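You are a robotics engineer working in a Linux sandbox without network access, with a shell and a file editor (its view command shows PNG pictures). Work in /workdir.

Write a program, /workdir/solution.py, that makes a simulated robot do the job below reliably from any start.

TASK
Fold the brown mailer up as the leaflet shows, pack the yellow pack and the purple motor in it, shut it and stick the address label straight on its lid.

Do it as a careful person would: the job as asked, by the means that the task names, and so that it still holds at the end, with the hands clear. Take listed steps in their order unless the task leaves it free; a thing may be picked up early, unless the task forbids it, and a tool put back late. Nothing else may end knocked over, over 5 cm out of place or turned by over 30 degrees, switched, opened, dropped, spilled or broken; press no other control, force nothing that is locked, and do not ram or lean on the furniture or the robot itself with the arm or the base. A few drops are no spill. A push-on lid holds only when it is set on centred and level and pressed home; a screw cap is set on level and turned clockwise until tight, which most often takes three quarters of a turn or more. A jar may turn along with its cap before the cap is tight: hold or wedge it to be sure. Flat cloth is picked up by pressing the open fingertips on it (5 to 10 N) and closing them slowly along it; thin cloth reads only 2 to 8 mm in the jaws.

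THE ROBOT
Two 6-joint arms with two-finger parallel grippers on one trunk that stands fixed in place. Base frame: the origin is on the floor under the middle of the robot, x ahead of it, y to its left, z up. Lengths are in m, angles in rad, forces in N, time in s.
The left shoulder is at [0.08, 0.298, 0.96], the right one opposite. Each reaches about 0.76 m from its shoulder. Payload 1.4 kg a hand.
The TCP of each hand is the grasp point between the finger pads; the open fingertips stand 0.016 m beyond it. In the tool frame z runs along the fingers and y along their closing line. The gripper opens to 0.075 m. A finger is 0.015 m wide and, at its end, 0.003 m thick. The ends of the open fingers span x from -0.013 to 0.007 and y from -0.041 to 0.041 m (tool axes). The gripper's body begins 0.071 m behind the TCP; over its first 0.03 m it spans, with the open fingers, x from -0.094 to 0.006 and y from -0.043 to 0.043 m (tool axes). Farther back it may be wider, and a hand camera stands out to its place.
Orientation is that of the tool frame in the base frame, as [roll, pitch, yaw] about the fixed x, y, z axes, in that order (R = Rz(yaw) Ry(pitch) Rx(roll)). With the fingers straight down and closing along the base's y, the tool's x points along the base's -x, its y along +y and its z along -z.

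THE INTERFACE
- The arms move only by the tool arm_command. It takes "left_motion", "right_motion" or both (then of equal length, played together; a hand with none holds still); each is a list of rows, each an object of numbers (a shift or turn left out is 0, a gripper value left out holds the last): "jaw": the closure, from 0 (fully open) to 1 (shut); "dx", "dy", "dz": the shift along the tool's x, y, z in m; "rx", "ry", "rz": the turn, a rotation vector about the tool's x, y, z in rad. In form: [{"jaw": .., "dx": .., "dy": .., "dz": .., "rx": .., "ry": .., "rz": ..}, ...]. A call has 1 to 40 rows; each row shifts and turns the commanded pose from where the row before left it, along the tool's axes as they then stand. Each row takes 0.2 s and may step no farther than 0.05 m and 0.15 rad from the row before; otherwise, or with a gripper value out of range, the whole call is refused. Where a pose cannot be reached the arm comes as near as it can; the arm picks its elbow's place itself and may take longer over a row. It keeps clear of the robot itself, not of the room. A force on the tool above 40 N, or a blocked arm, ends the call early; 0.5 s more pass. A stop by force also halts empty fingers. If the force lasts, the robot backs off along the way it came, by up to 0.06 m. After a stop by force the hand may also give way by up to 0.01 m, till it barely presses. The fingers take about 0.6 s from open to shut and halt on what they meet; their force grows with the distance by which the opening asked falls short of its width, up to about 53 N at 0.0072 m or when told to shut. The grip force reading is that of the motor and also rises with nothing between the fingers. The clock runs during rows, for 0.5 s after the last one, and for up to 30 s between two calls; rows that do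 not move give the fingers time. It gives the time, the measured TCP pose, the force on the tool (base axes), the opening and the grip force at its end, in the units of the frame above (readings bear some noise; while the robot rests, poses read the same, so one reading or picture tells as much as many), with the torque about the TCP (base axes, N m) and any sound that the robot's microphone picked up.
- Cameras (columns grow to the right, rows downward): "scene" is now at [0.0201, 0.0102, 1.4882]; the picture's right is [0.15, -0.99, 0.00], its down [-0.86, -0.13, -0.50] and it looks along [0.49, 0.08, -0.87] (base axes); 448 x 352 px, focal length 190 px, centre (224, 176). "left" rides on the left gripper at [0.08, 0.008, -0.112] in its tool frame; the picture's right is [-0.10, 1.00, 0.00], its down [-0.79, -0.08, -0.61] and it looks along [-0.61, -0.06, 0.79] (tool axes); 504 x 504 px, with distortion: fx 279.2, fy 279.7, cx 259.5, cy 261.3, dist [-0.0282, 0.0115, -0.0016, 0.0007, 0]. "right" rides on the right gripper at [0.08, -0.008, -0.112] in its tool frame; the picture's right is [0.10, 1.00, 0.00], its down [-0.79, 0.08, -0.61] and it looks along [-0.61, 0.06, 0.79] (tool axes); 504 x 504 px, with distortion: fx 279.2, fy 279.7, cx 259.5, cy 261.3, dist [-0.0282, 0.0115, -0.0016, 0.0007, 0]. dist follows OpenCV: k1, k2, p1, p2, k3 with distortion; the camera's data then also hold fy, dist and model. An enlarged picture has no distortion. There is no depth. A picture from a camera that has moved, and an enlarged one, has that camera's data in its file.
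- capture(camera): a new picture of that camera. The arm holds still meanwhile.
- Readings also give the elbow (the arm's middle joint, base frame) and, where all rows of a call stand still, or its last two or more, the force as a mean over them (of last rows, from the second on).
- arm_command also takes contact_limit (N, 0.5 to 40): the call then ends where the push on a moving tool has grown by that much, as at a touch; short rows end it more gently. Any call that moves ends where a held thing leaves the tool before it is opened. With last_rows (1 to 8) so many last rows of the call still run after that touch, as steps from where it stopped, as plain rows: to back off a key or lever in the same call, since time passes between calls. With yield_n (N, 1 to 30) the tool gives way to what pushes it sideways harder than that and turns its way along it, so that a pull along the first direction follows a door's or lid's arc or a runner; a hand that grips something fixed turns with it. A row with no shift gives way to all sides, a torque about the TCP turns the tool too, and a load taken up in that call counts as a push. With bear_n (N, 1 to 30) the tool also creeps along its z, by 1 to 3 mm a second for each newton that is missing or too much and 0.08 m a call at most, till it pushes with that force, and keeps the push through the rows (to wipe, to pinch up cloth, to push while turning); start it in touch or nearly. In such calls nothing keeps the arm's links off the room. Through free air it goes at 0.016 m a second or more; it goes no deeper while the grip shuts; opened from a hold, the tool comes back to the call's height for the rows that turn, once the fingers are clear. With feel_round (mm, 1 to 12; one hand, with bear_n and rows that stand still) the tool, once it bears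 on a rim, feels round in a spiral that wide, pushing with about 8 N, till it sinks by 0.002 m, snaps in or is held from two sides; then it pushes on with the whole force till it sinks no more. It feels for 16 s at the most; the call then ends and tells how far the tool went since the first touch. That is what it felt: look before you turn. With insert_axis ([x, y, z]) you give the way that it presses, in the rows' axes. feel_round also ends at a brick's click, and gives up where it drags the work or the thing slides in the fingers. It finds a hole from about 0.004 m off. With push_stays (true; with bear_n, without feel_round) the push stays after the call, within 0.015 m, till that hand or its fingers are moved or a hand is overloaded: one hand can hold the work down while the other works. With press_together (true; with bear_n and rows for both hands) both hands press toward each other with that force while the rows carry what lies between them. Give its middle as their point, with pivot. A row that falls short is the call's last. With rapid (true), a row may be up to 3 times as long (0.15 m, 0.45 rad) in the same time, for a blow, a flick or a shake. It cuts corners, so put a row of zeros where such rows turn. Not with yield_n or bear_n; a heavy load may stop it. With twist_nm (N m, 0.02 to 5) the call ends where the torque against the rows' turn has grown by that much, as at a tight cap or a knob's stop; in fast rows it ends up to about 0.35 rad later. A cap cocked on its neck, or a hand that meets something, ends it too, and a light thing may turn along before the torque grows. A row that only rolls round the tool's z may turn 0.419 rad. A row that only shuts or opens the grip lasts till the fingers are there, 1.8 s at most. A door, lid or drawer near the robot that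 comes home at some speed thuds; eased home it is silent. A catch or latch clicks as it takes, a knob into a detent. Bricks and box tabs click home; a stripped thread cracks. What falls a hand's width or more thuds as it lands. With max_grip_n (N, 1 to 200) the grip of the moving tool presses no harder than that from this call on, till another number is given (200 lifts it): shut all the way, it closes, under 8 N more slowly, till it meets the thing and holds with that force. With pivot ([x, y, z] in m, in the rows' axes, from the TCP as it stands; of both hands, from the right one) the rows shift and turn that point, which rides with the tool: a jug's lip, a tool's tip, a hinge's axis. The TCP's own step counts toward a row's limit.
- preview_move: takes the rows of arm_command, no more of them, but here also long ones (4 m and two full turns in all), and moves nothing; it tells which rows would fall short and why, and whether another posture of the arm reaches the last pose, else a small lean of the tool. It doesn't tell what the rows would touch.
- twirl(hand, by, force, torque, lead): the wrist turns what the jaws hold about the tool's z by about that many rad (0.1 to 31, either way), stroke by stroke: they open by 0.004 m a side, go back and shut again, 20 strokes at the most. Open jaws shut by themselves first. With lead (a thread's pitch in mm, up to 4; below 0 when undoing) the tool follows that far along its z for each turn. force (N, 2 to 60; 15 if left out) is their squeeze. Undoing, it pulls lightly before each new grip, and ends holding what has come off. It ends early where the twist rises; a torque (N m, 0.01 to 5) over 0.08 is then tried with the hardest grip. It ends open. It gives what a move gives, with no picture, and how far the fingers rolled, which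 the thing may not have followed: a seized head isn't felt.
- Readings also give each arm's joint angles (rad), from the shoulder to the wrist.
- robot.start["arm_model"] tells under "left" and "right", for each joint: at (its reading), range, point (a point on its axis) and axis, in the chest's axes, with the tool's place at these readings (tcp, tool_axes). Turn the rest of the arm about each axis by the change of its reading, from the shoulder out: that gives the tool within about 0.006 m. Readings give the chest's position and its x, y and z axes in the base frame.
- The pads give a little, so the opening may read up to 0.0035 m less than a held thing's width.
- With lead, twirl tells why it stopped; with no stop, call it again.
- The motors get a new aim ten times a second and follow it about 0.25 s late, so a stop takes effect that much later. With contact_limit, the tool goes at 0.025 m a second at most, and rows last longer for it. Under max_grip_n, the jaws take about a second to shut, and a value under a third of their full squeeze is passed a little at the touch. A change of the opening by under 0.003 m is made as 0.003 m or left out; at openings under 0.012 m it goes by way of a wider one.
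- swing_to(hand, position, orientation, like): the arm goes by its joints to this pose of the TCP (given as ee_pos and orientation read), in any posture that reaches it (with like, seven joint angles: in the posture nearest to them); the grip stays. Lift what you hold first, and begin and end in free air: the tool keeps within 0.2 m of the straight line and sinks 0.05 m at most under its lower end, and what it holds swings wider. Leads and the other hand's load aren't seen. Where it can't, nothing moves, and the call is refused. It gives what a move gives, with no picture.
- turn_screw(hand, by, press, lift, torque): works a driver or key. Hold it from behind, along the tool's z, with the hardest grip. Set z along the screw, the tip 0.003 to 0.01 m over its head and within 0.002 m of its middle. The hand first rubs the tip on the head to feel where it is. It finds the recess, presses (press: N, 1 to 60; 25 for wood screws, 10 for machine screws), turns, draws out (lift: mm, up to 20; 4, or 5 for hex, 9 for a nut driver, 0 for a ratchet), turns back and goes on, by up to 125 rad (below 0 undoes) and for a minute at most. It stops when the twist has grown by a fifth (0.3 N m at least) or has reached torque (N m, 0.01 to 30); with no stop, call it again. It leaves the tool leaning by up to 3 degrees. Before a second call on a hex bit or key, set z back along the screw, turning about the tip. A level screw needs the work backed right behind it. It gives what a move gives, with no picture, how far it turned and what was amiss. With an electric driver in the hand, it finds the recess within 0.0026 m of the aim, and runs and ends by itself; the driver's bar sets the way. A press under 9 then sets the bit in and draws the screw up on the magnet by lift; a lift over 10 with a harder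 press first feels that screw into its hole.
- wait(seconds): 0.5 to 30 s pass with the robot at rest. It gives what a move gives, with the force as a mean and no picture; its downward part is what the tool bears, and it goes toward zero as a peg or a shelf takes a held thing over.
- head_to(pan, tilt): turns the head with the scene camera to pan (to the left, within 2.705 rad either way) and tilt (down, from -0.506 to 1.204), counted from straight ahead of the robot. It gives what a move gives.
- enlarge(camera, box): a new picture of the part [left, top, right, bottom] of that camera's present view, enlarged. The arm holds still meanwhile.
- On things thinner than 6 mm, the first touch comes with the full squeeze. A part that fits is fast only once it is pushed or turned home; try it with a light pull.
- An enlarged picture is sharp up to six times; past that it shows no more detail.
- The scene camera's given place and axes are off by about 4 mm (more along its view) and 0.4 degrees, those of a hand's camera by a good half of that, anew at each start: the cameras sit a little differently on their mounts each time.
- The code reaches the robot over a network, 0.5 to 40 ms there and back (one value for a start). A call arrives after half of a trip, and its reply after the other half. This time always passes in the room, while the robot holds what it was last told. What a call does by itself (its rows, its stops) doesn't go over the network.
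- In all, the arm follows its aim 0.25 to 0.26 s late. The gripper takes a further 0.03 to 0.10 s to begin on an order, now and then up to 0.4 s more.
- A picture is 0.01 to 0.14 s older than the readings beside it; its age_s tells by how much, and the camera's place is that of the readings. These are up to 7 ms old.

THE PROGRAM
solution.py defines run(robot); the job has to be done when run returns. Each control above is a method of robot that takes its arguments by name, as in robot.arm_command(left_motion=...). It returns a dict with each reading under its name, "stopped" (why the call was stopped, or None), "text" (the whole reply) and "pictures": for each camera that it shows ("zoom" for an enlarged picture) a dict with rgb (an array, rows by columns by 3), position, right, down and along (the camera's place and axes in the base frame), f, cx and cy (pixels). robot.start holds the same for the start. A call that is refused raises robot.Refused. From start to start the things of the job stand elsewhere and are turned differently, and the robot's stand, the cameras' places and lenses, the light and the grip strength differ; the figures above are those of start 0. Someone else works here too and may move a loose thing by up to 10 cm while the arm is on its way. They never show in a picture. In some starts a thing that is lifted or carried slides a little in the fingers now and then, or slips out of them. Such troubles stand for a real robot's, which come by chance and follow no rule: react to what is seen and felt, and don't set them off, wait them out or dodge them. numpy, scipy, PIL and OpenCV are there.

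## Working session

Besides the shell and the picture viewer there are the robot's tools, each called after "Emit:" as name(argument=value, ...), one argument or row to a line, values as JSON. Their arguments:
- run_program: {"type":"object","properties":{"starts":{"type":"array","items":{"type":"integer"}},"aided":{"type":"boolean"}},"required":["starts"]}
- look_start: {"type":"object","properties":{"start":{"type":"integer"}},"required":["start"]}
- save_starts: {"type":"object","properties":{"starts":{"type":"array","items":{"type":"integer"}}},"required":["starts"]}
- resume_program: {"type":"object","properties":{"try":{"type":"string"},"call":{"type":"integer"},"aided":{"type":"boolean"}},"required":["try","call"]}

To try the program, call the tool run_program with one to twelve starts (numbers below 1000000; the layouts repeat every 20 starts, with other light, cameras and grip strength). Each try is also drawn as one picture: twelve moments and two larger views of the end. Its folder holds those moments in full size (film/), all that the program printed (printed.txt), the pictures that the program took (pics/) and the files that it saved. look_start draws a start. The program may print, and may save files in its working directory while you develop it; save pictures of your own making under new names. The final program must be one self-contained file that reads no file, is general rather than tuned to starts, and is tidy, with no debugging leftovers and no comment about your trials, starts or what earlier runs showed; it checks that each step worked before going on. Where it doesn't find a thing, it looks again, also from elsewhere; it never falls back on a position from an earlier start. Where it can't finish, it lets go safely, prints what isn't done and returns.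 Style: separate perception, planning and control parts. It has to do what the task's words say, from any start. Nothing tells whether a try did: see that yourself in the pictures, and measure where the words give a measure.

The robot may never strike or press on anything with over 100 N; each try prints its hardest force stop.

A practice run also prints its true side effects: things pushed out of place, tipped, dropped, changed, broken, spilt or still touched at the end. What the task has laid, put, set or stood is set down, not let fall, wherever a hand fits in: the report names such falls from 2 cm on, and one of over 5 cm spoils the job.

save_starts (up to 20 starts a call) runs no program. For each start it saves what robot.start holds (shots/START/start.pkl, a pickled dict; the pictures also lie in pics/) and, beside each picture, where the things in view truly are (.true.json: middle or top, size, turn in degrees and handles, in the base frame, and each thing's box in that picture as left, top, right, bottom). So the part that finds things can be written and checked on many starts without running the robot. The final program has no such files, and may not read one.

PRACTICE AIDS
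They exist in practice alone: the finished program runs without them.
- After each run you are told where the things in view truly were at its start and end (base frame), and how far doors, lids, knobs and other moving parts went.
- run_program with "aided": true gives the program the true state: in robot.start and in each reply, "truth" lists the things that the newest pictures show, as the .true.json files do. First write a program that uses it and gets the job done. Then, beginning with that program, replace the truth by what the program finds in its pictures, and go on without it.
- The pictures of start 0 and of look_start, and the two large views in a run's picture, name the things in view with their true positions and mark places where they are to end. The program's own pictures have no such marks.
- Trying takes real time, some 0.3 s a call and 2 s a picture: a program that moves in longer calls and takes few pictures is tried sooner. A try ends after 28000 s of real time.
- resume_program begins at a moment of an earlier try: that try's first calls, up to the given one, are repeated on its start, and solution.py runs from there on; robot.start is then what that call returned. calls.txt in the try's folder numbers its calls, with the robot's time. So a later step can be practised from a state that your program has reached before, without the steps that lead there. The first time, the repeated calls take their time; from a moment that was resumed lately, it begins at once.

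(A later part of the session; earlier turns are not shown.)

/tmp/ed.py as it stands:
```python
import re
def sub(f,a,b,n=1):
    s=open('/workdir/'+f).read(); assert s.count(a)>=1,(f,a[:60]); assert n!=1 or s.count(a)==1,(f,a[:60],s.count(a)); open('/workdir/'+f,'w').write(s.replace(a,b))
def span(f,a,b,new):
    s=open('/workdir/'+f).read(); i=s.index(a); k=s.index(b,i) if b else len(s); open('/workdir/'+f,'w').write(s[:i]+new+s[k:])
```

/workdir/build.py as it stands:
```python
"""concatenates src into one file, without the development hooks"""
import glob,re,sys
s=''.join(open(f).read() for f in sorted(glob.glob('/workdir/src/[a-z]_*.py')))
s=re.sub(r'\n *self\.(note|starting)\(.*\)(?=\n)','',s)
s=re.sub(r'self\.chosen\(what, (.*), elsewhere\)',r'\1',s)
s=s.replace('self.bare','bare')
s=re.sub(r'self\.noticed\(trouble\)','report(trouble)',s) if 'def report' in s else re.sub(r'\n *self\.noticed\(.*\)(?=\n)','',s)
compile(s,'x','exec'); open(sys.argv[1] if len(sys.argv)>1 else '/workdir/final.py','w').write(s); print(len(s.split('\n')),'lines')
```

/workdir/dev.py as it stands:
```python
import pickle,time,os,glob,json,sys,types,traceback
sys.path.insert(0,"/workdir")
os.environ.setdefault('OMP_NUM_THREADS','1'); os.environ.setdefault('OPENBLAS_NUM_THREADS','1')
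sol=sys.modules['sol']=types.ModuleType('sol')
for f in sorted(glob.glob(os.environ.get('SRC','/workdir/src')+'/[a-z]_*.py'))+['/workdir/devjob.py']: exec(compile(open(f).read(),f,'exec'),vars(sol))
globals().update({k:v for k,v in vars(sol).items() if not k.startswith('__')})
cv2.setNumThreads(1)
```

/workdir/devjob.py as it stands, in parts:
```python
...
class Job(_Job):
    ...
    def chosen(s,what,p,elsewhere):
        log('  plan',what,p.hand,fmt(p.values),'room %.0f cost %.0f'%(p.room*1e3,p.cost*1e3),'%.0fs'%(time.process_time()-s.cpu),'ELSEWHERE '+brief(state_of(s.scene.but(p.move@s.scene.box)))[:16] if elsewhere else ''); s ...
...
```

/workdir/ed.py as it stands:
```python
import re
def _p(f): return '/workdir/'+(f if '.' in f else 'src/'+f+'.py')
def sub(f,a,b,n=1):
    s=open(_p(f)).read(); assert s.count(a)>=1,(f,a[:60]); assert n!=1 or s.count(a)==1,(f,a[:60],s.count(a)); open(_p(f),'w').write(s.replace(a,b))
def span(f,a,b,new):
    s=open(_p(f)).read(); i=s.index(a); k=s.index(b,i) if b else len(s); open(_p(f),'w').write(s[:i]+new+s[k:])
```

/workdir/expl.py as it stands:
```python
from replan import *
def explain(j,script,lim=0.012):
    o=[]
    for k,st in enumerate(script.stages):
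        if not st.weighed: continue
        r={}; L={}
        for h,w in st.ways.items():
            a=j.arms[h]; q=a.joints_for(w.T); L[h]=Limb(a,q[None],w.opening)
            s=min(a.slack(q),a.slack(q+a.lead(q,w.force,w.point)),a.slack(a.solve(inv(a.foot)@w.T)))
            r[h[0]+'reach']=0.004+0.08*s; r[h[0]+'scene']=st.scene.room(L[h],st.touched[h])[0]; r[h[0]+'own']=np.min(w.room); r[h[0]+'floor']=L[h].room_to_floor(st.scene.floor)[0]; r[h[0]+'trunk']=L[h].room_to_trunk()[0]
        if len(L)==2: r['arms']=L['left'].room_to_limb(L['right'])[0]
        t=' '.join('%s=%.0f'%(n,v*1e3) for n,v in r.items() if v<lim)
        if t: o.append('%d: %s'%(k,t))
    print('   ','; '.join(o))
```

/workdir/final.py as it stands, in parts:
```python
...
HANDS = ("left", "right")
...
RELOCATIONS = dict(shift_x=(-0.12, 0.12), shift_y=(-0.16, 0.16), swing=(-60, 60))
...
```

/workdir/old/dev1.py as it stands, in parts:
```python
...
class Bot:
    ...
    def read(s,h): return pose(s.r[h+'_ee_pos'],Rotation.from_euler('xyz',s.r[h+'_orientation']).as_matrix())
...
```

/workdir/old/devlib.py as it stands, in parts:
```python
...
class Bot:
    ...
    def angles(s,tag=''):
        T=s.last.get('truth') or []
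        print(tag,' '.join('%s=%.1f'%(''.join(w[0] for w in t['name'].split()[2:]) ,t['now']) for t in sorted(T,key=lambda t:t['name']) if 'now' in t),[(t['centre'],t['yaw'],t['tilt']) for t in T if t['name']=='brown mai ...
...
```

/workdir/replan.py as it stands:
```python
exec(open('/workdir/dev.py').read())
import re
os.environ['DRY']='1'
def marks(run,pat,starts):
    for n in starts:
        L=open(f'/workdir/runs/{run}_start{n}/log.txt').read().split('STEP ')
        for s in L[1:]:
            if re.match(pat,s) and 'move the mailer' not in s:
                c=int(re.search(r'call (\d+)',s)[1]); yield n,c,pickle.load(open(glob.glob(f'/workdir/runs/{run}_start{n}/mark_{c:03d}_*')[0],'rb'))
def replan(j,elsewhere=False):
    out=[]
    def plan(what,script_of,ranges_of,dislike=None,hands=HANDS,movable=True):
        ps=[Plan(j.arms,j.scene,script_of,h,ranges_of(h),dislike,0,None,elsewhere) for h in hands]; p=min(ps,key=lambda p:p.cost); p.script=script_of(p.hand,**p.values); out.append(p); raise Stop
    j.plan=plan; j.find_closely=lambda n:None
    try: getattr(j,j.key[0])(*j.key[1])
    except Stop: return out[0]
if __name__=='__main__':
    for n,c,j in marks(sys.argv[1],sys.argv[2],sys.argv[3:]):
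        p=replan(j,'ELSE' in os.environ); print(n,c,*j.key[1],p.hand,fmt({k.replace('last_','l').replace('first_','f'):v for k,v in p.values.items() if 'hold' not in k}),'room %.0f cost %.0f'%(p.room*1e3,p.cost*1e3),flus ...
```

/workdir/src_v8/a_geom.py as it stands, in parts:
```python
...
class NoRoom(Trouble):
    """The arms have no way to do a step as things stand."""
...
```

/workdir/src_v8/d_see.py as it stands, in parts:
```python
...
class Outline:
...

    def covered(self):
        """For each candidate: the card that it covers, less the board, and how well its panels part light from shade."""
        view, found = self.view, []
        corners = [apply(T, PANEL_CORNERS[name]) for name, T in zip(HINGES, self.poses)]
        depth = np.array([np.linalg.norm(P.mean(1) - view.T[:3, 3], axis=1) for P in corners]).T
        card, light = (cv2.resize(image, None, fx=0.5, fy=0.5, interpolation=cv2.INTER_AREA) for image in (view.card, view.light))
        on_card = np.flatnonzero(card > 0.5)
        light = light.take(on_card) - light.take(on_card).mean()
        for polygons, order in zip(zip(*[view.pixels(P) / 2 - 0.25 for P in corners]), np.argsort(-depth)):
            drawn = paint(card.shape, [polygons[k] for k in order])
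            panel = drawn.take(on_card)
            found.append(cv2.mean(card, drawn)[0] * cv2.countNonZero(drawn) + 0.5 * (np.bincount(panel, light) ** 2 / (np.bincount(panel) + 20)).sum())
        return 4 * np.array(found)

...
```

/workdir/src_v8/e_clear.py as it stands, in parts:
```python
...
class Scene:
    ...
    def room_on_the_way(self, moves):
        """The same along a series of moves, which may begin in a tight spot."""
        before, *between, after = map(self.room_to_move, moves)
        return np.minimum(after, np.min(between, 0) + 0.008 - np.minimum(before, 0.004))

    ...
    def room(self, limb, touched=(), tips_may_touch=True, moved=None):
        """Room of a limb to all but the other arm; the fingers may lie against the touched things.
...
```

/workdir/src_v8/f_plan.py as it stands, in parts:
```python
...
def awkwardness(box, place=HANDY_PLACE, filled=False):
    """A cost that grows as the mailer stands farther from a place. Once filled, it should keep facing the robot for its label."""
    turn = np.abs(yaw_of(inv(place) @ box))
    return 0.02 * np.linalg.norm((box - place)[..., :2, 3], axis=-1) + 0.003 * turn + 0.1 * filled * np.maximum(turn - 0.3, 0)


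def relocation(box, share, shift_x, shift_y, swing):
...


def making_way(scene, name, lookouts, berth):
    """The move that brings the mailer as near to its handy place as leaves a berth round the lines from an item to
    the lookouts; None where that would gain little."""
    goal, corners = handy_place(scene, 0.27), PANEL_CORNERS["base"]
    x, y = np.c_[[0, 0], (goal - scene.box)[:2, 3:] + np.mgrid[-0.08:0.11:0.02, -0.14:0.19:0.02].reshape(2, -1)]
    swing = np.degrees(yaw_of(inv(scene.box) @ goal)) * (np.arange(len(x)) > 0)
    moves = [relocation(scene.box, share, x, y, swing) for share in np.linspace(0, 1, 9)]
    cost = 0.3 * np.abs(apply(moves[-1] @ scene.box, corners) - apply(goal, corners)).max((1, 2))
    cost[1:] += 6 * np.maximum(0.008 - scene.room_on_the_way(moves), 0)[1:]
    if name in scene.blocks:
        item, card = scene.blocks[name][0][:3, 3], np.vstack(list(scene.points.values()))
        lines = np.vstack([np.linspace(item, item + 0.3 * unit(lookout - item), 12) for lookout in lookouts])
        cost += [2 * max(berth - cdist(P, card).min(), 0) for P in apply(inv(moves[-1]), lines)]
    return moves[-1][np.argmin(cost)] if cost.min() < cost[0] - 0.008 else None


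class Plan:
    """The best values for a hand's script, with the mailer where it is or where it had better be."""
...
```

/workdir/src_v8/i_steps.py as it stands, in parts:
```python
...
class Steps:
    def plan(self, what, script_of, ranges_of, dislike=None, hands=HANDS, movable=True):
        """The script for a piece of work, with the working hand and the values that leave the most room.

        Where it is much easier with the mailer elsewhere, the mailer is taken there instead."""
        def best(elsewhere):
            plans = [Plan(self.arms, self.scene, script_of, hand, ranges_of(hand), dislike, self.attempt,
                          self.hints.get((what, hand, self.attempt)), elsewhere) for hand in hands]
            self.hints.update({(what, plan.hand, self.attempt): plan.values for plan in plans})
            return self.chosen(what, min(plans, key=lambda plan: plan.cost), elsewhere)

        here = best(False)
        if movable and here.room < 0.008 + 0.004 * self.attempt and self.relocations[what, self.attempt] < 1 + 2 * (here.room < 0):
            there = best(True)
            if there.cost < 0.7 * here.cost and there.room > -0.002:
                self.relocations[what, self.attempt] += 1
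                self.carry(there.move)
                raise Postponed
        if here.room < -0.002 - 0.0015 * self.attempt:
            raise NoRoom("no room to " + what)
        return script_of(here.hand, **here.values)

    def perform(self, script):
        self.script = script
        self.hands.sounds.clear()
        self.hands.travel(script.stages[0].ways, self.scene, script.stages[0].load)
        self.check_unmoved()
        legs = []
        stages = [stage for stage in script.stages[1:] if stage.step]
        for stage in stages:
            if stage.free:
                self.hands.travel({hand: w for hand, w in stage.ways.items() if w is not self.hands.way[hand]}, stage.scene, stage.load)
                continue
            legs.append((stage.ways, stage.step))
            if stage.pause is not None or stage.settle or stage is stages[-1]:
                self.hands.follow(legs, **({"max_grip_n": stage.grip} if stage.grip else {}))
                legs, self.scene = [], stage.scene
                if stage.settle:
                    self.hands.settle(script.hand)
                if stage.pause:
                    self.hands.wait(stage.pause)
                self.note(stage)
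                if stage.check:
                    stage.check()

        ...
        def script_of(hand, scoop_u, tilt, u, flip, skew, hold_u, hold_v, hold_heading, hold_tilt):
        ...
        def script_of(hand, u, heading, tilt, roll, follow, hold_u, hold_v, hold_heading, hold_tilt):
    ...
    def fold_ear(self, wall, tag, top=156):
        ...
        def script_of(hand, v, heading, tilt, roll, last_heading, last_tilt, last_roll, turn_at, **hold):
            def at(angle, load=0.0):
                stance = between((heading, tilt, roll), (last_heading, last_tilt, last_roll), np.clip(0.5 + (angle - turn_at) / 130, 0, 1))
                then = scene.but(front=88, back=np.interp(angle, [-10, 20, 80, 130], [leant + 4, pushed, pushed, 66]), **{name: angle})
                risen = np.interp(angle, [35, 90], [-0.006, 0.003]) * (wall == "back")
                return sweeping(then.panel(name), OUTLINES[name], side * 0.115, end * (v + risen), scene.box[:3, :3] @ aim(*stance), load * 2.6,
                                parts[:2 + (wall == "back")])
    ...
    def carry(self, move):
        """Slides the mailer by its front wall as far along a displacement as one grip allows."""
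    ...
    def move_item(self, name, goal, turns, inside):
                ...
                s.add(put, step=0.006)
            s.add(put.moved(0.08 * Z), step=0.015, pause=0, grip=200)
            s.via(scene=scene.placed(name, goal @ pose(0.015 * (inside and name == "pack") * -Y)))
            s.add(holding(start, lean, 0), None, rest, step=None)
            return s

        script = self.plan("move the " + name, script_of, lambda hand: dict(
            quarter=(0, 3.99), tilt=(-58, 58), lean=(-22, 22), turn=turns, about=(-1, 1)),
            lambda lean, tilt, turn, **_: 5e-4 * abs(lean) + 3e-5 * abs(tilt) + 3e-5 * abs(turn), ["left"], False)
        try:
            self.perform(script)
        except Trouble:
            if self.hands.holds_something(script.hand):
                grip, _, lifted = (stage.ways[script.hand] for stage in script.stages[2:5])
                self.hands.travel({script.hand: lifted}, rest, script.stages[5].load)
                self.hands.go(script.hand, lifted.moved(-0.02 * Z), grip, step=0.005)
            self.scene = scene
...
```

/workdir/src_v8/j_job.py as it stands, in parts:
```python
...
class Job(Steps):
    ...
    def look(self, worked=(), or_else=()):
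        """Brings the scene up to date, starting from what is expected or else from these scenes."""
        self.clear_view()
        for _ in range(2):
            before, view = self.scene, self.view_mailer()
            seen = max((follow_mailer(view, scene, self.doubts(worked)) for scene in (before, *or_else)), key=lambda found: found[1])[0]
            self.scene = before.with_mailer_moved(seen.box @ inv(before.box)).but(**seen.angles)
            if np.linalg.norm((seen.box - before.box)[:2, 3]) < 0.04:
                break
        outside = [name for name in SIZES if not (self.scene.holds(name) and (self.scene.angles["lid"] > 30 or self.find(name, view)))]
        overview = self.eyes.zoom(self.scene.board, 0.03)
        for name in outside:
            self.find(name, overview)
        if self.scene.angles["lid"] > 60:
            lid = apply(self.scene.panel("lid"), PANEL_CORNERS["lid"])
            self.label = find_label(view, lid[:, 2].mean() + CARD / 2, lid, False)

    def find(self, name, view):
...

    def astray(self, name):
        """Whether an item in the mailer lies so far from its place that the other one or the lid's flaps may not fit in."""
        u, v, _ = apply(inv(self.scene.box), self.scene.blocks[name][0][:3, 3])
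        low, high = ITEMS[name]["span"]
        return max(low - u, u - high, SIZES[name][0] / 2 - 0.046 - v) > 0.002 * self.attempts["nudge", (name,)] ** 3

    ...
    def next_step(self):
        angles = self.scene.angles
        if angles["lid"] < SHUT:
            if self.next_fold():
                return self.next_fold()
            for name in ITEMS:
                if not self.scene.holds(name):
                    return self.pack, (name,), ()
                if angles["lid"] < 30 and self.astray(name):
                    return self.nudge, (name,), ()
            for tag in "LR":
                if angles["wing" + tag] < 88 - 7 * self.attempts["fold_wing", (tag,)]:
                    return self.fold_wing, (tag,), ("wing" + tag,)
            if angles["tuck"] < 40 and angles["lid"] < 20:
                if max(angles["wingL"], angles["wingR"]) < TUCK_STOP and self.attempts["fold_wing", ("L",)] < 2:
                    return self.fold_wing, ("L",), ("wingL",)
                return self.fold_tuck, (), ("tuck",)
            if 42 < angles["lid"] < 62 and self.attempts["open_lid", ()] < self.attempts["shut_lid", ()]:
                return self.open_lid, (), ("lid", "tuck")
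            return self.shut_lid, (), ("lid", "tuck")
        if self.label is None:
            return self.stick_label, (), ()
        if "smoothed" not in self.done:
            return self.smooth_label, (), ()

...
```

```bash
cd /workdir && cat > /tmp/e.py <<'E'
import sys; sys.path.insert(0,'/workdir')
from ed import *
sub('j_job','''(self.scene.angles["lid"] > 30 or self.find(name, view))''','''(self.covered() or self.find(name, view))''')
sub('j_job','''                if angles["lid"] < 30 and self.astray(name):''','''                if not self.covered() and self.astray(name):''')
sub('j_job','''    def astray(self, name):''','''    def covered(self):
        """Whether the lid or its tuck flap hangs over what is in the mailer."""
        return self.scene.angles["lid"] > 30 or self.scene.angles["tuck"] > 40

    def astray(self, name):''')
sub('i_steps','''np.interp(angle, [35, 90], [-0.006, 0.003])''','''np.interp(angle, [-30, -10, 35, 90], [0, -0.006, -0.006, 0.003])''')
span('i_steps','''    def plan(self, what,''','''    def perform(self''','''    def plan(self, what, script_of, ranges_of, dislike=None, hands=HANDS, movable=True, least_room=-0.002):
        """The script for a piece of work, with the working hand and the values that leave the most room.

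        Where it is much easier with the mailer elsewhere, the mailer is taken there instead."""
        def best(elsewhere, hint=None, *rivals):
            plans = [Plan(self.arms, self.scene, script_of, hand, ranges_of(hand), dislike, self.attempt,
                          hint or self.hints.get((what, hand, self.attempt)), elsewhere) for hand in hands]
            plans = sorted([*plans, *rivals], key=lambda plan: -plan.cost)
            self.hints.update({(what, plan.hand, self.attempt): plan.values for plan in plans})
            return self.chosen(what, plans[-1], elsewhere)

        here = best(False)
        if movable and here.room < 0.008 + 0.004 * self.attempt and self.relocations[what, self.attempt] < 1 + 2 * (here.room < 0.002):
            there = best(True)
            if there.room < 0.006:
                there = best(True, handiest_relocation(self.scene), there)
            if there.cost < 0.7 * here.cost and there.room > -0.002:
                self.relocations[what, self.attempt] += 1
                self.carry(there.move)
                raise Postponed
        if here.room < least_room - 0.0015 * self.attempt:
            raise NoRoom("no room to " + what)
        return script_of(here.hand, **here.values)

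''')
sub('f_plan','''def making_way(''','''def handiest_relocation(scene):
    """Of the relocations for which there is room, the one that ends nearest to the handy place."""
    values = np.random.default_rng(0).uniform(*np.transpose(list(RELOCATIONS.values())), (1000, 3))
    moves = [relocation(scene.box, share, *values.T) for share in np.linspace(0, 1, 7)]
    cost = awkwardness(moves[-1] @ scene.box) + 2 * np.maximum(0.012 - scene.room_on_the_way(moves), 0)
    return dict(zip(RELOCATIONS, values[np.argmin(cost)]))


def making_way(''')
sub('i_steps','''3e-5 * abs(turn), ["left"], False)''','''3e-5 * abs(turn), ["left"], False, 0.001 if inside else -0.001)''')
E
python /tmp/e.py && grep -n "chosen" build.py | head; cat > t23.py <<'E'
from expl import *
def dry(j):
    j.find_closely=lambda n:None
    def perform(s): explain(j,s,0.006); raise Stop
    j.perform=perform; j.let_go=j.clear_view=lambda:None
    try: getattr(j,j.key[0])(*j.key[1])
    except Stop: pass
    except Trouble as t: print('TROUBLE',t)
if __name__=='__main__':
  for n,c,j in list(marks(sys.argv[1],sys.argv[2],sys.argv[3:])):
    print('==',n,c,j.key,j.attempt); dry(j)
E
python t23.py 091 'fold_ear back L try 0' 53022 53217 | sed -E 's/ [a-z_]+=[-0-9.e]+//g' | cut -c1-250; python t23.py 091 'pack pack' 53001 | cut -c1-250
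```

```text
5:s=re.sub(r'self\.chosen\(what, (.*), elsewhere\)',r'\1',s)
== 53022 165 ('fold_ear', ('back', 'L')) 0
  plan fold the back_earL left room 1 cost 91 -81s 
  plan fold the back_earL left room 8 cost 24 11s ELSEWHERE 545 23 -55.8 fro
  plan move the mailer right room 19 cost 4 1s 
    
== 53217 137 ('fold_ear', ('back', 'L')) 0
  plan fold the back_earL left room 4 cost 31 -25s 
  plan fold the back_earL left room 9 cost 21 11s ELSEWHERE 480 -56 -41.9 fr
  plan move the mailer right room 19 cost 6 1s 
    
== 53001 325 ('pack', ('pack',)) 0
  plan move the pack left quarter=3.61 tilt=30.1 lean=1.21 turn=0 about=-0.603 room -5 cost 172 -135s 
  plan move the pack left quarter=1.34 tilt=48.9 lean=1.86 turn=-6.34 about=0.404 room 12 cost 7 1s 
    
== 53001 358 ('pack', ('pack',)) 1
  plan move the pack left quarter=3.07 tilt=33.6 lean=22 turn=0 about=-0.727 room -9 cost 193 -139s 
  plan move the pack left quarter=1.25 tilt=41.2 lean=-0.00431 turn=-1.24 about=1 room 18 cost 3 1s 
    
```

```bash
cd /workdir && python build.py && python - <<'E'
import ast;ast.parse(open('/workdir/final.py').read());print('ok')
E
grep -n "plans\[-1\]" final.py; cat solution.py; timeout 500 python dry.py 2 2>&1 | grep -E 'STEP|TROUBLE|DONE|Error|room -' | cut -c1-60 | tr '\n' ';' | cut -c1-2500
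```

```text
2701 lines
ok
1550:            return plans[-1]
exec(open('/workdir/dev.py').read())
Job.stop=staticmethod(lambda j,key: j.attempt>=4 or j.hands.reading['t']>2300)
def run(robot): dev_run(robot)
STEP begin try 0 call 0 t=0;  plan raise the front wall right scoop_u=-0.066 tilt=9 u=-0;  plan raise the front wall right scoop_u=-0.066 tilt=9 u=-0;  TROUBLE Postponed ;STEP begin try 0 call 12 t=22;  plan raise the front wall right scoop_u=0.0246 tilt=7.64 u;STEP crease_front try 0 call 31 t=66;STEP crease_back try 0 call 37 t=96;STEP set_back_wall 68 try 0 call 52 t=133;STEP fold_ear back L try 0 call 61 t=156;  TROUBLE Postponed ;STEP fold_ear back L try 0 call 72 t=174;STEP fold_ear back R try 0 call 81 t=195;  TROUBLE Postponed ;STEP fold_ear back R try 0 call 92 t=210;STEP fold_ear front L try 0 call 101 t=231;STEP fold_ear front R try 0 call 110 t=251;STEP set_back_wall 87 try 0 call 119 t=272;STEP roll_side L try 0 call 128 t=291;STEP seat_side L try 0 call 146 t=320;STEP roll_side R try 0 call 152 t=332;  plan roll the side wall right v=-0.000573 lean=32 first_le;  TROUBLE Postponed ;STEP roll_side R try 0 call 163 t=348;STEP seat_side L try 0 call 181 t=378;STEP seat_side R try 0 call 187 t=390;STEP pack pack try 0 call 193 t=403;  TROUBLE Postponed ;STEP pack pack try 0 call 204 t=419;STEP pack motor try 0 call 219 t=443;STEP fold_wing L try 0 call 234 t=466;STEP fold_wing R try 0 call 243 t=493;STEP fold_wing L try 1 call 252 t=526;STEP fold_tuck try 0 call 261 t=553;  TROUBLE Postponed ;STEP fold_tuck try 0 call 272 t=569;STEP shut_lid try 0 call 280 t=593;STEP stick_label try 0 call 289 t=616;STEP smooth_label try 0 call 306 t=647;DONE 675.4999999999995 187.396288207;
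```

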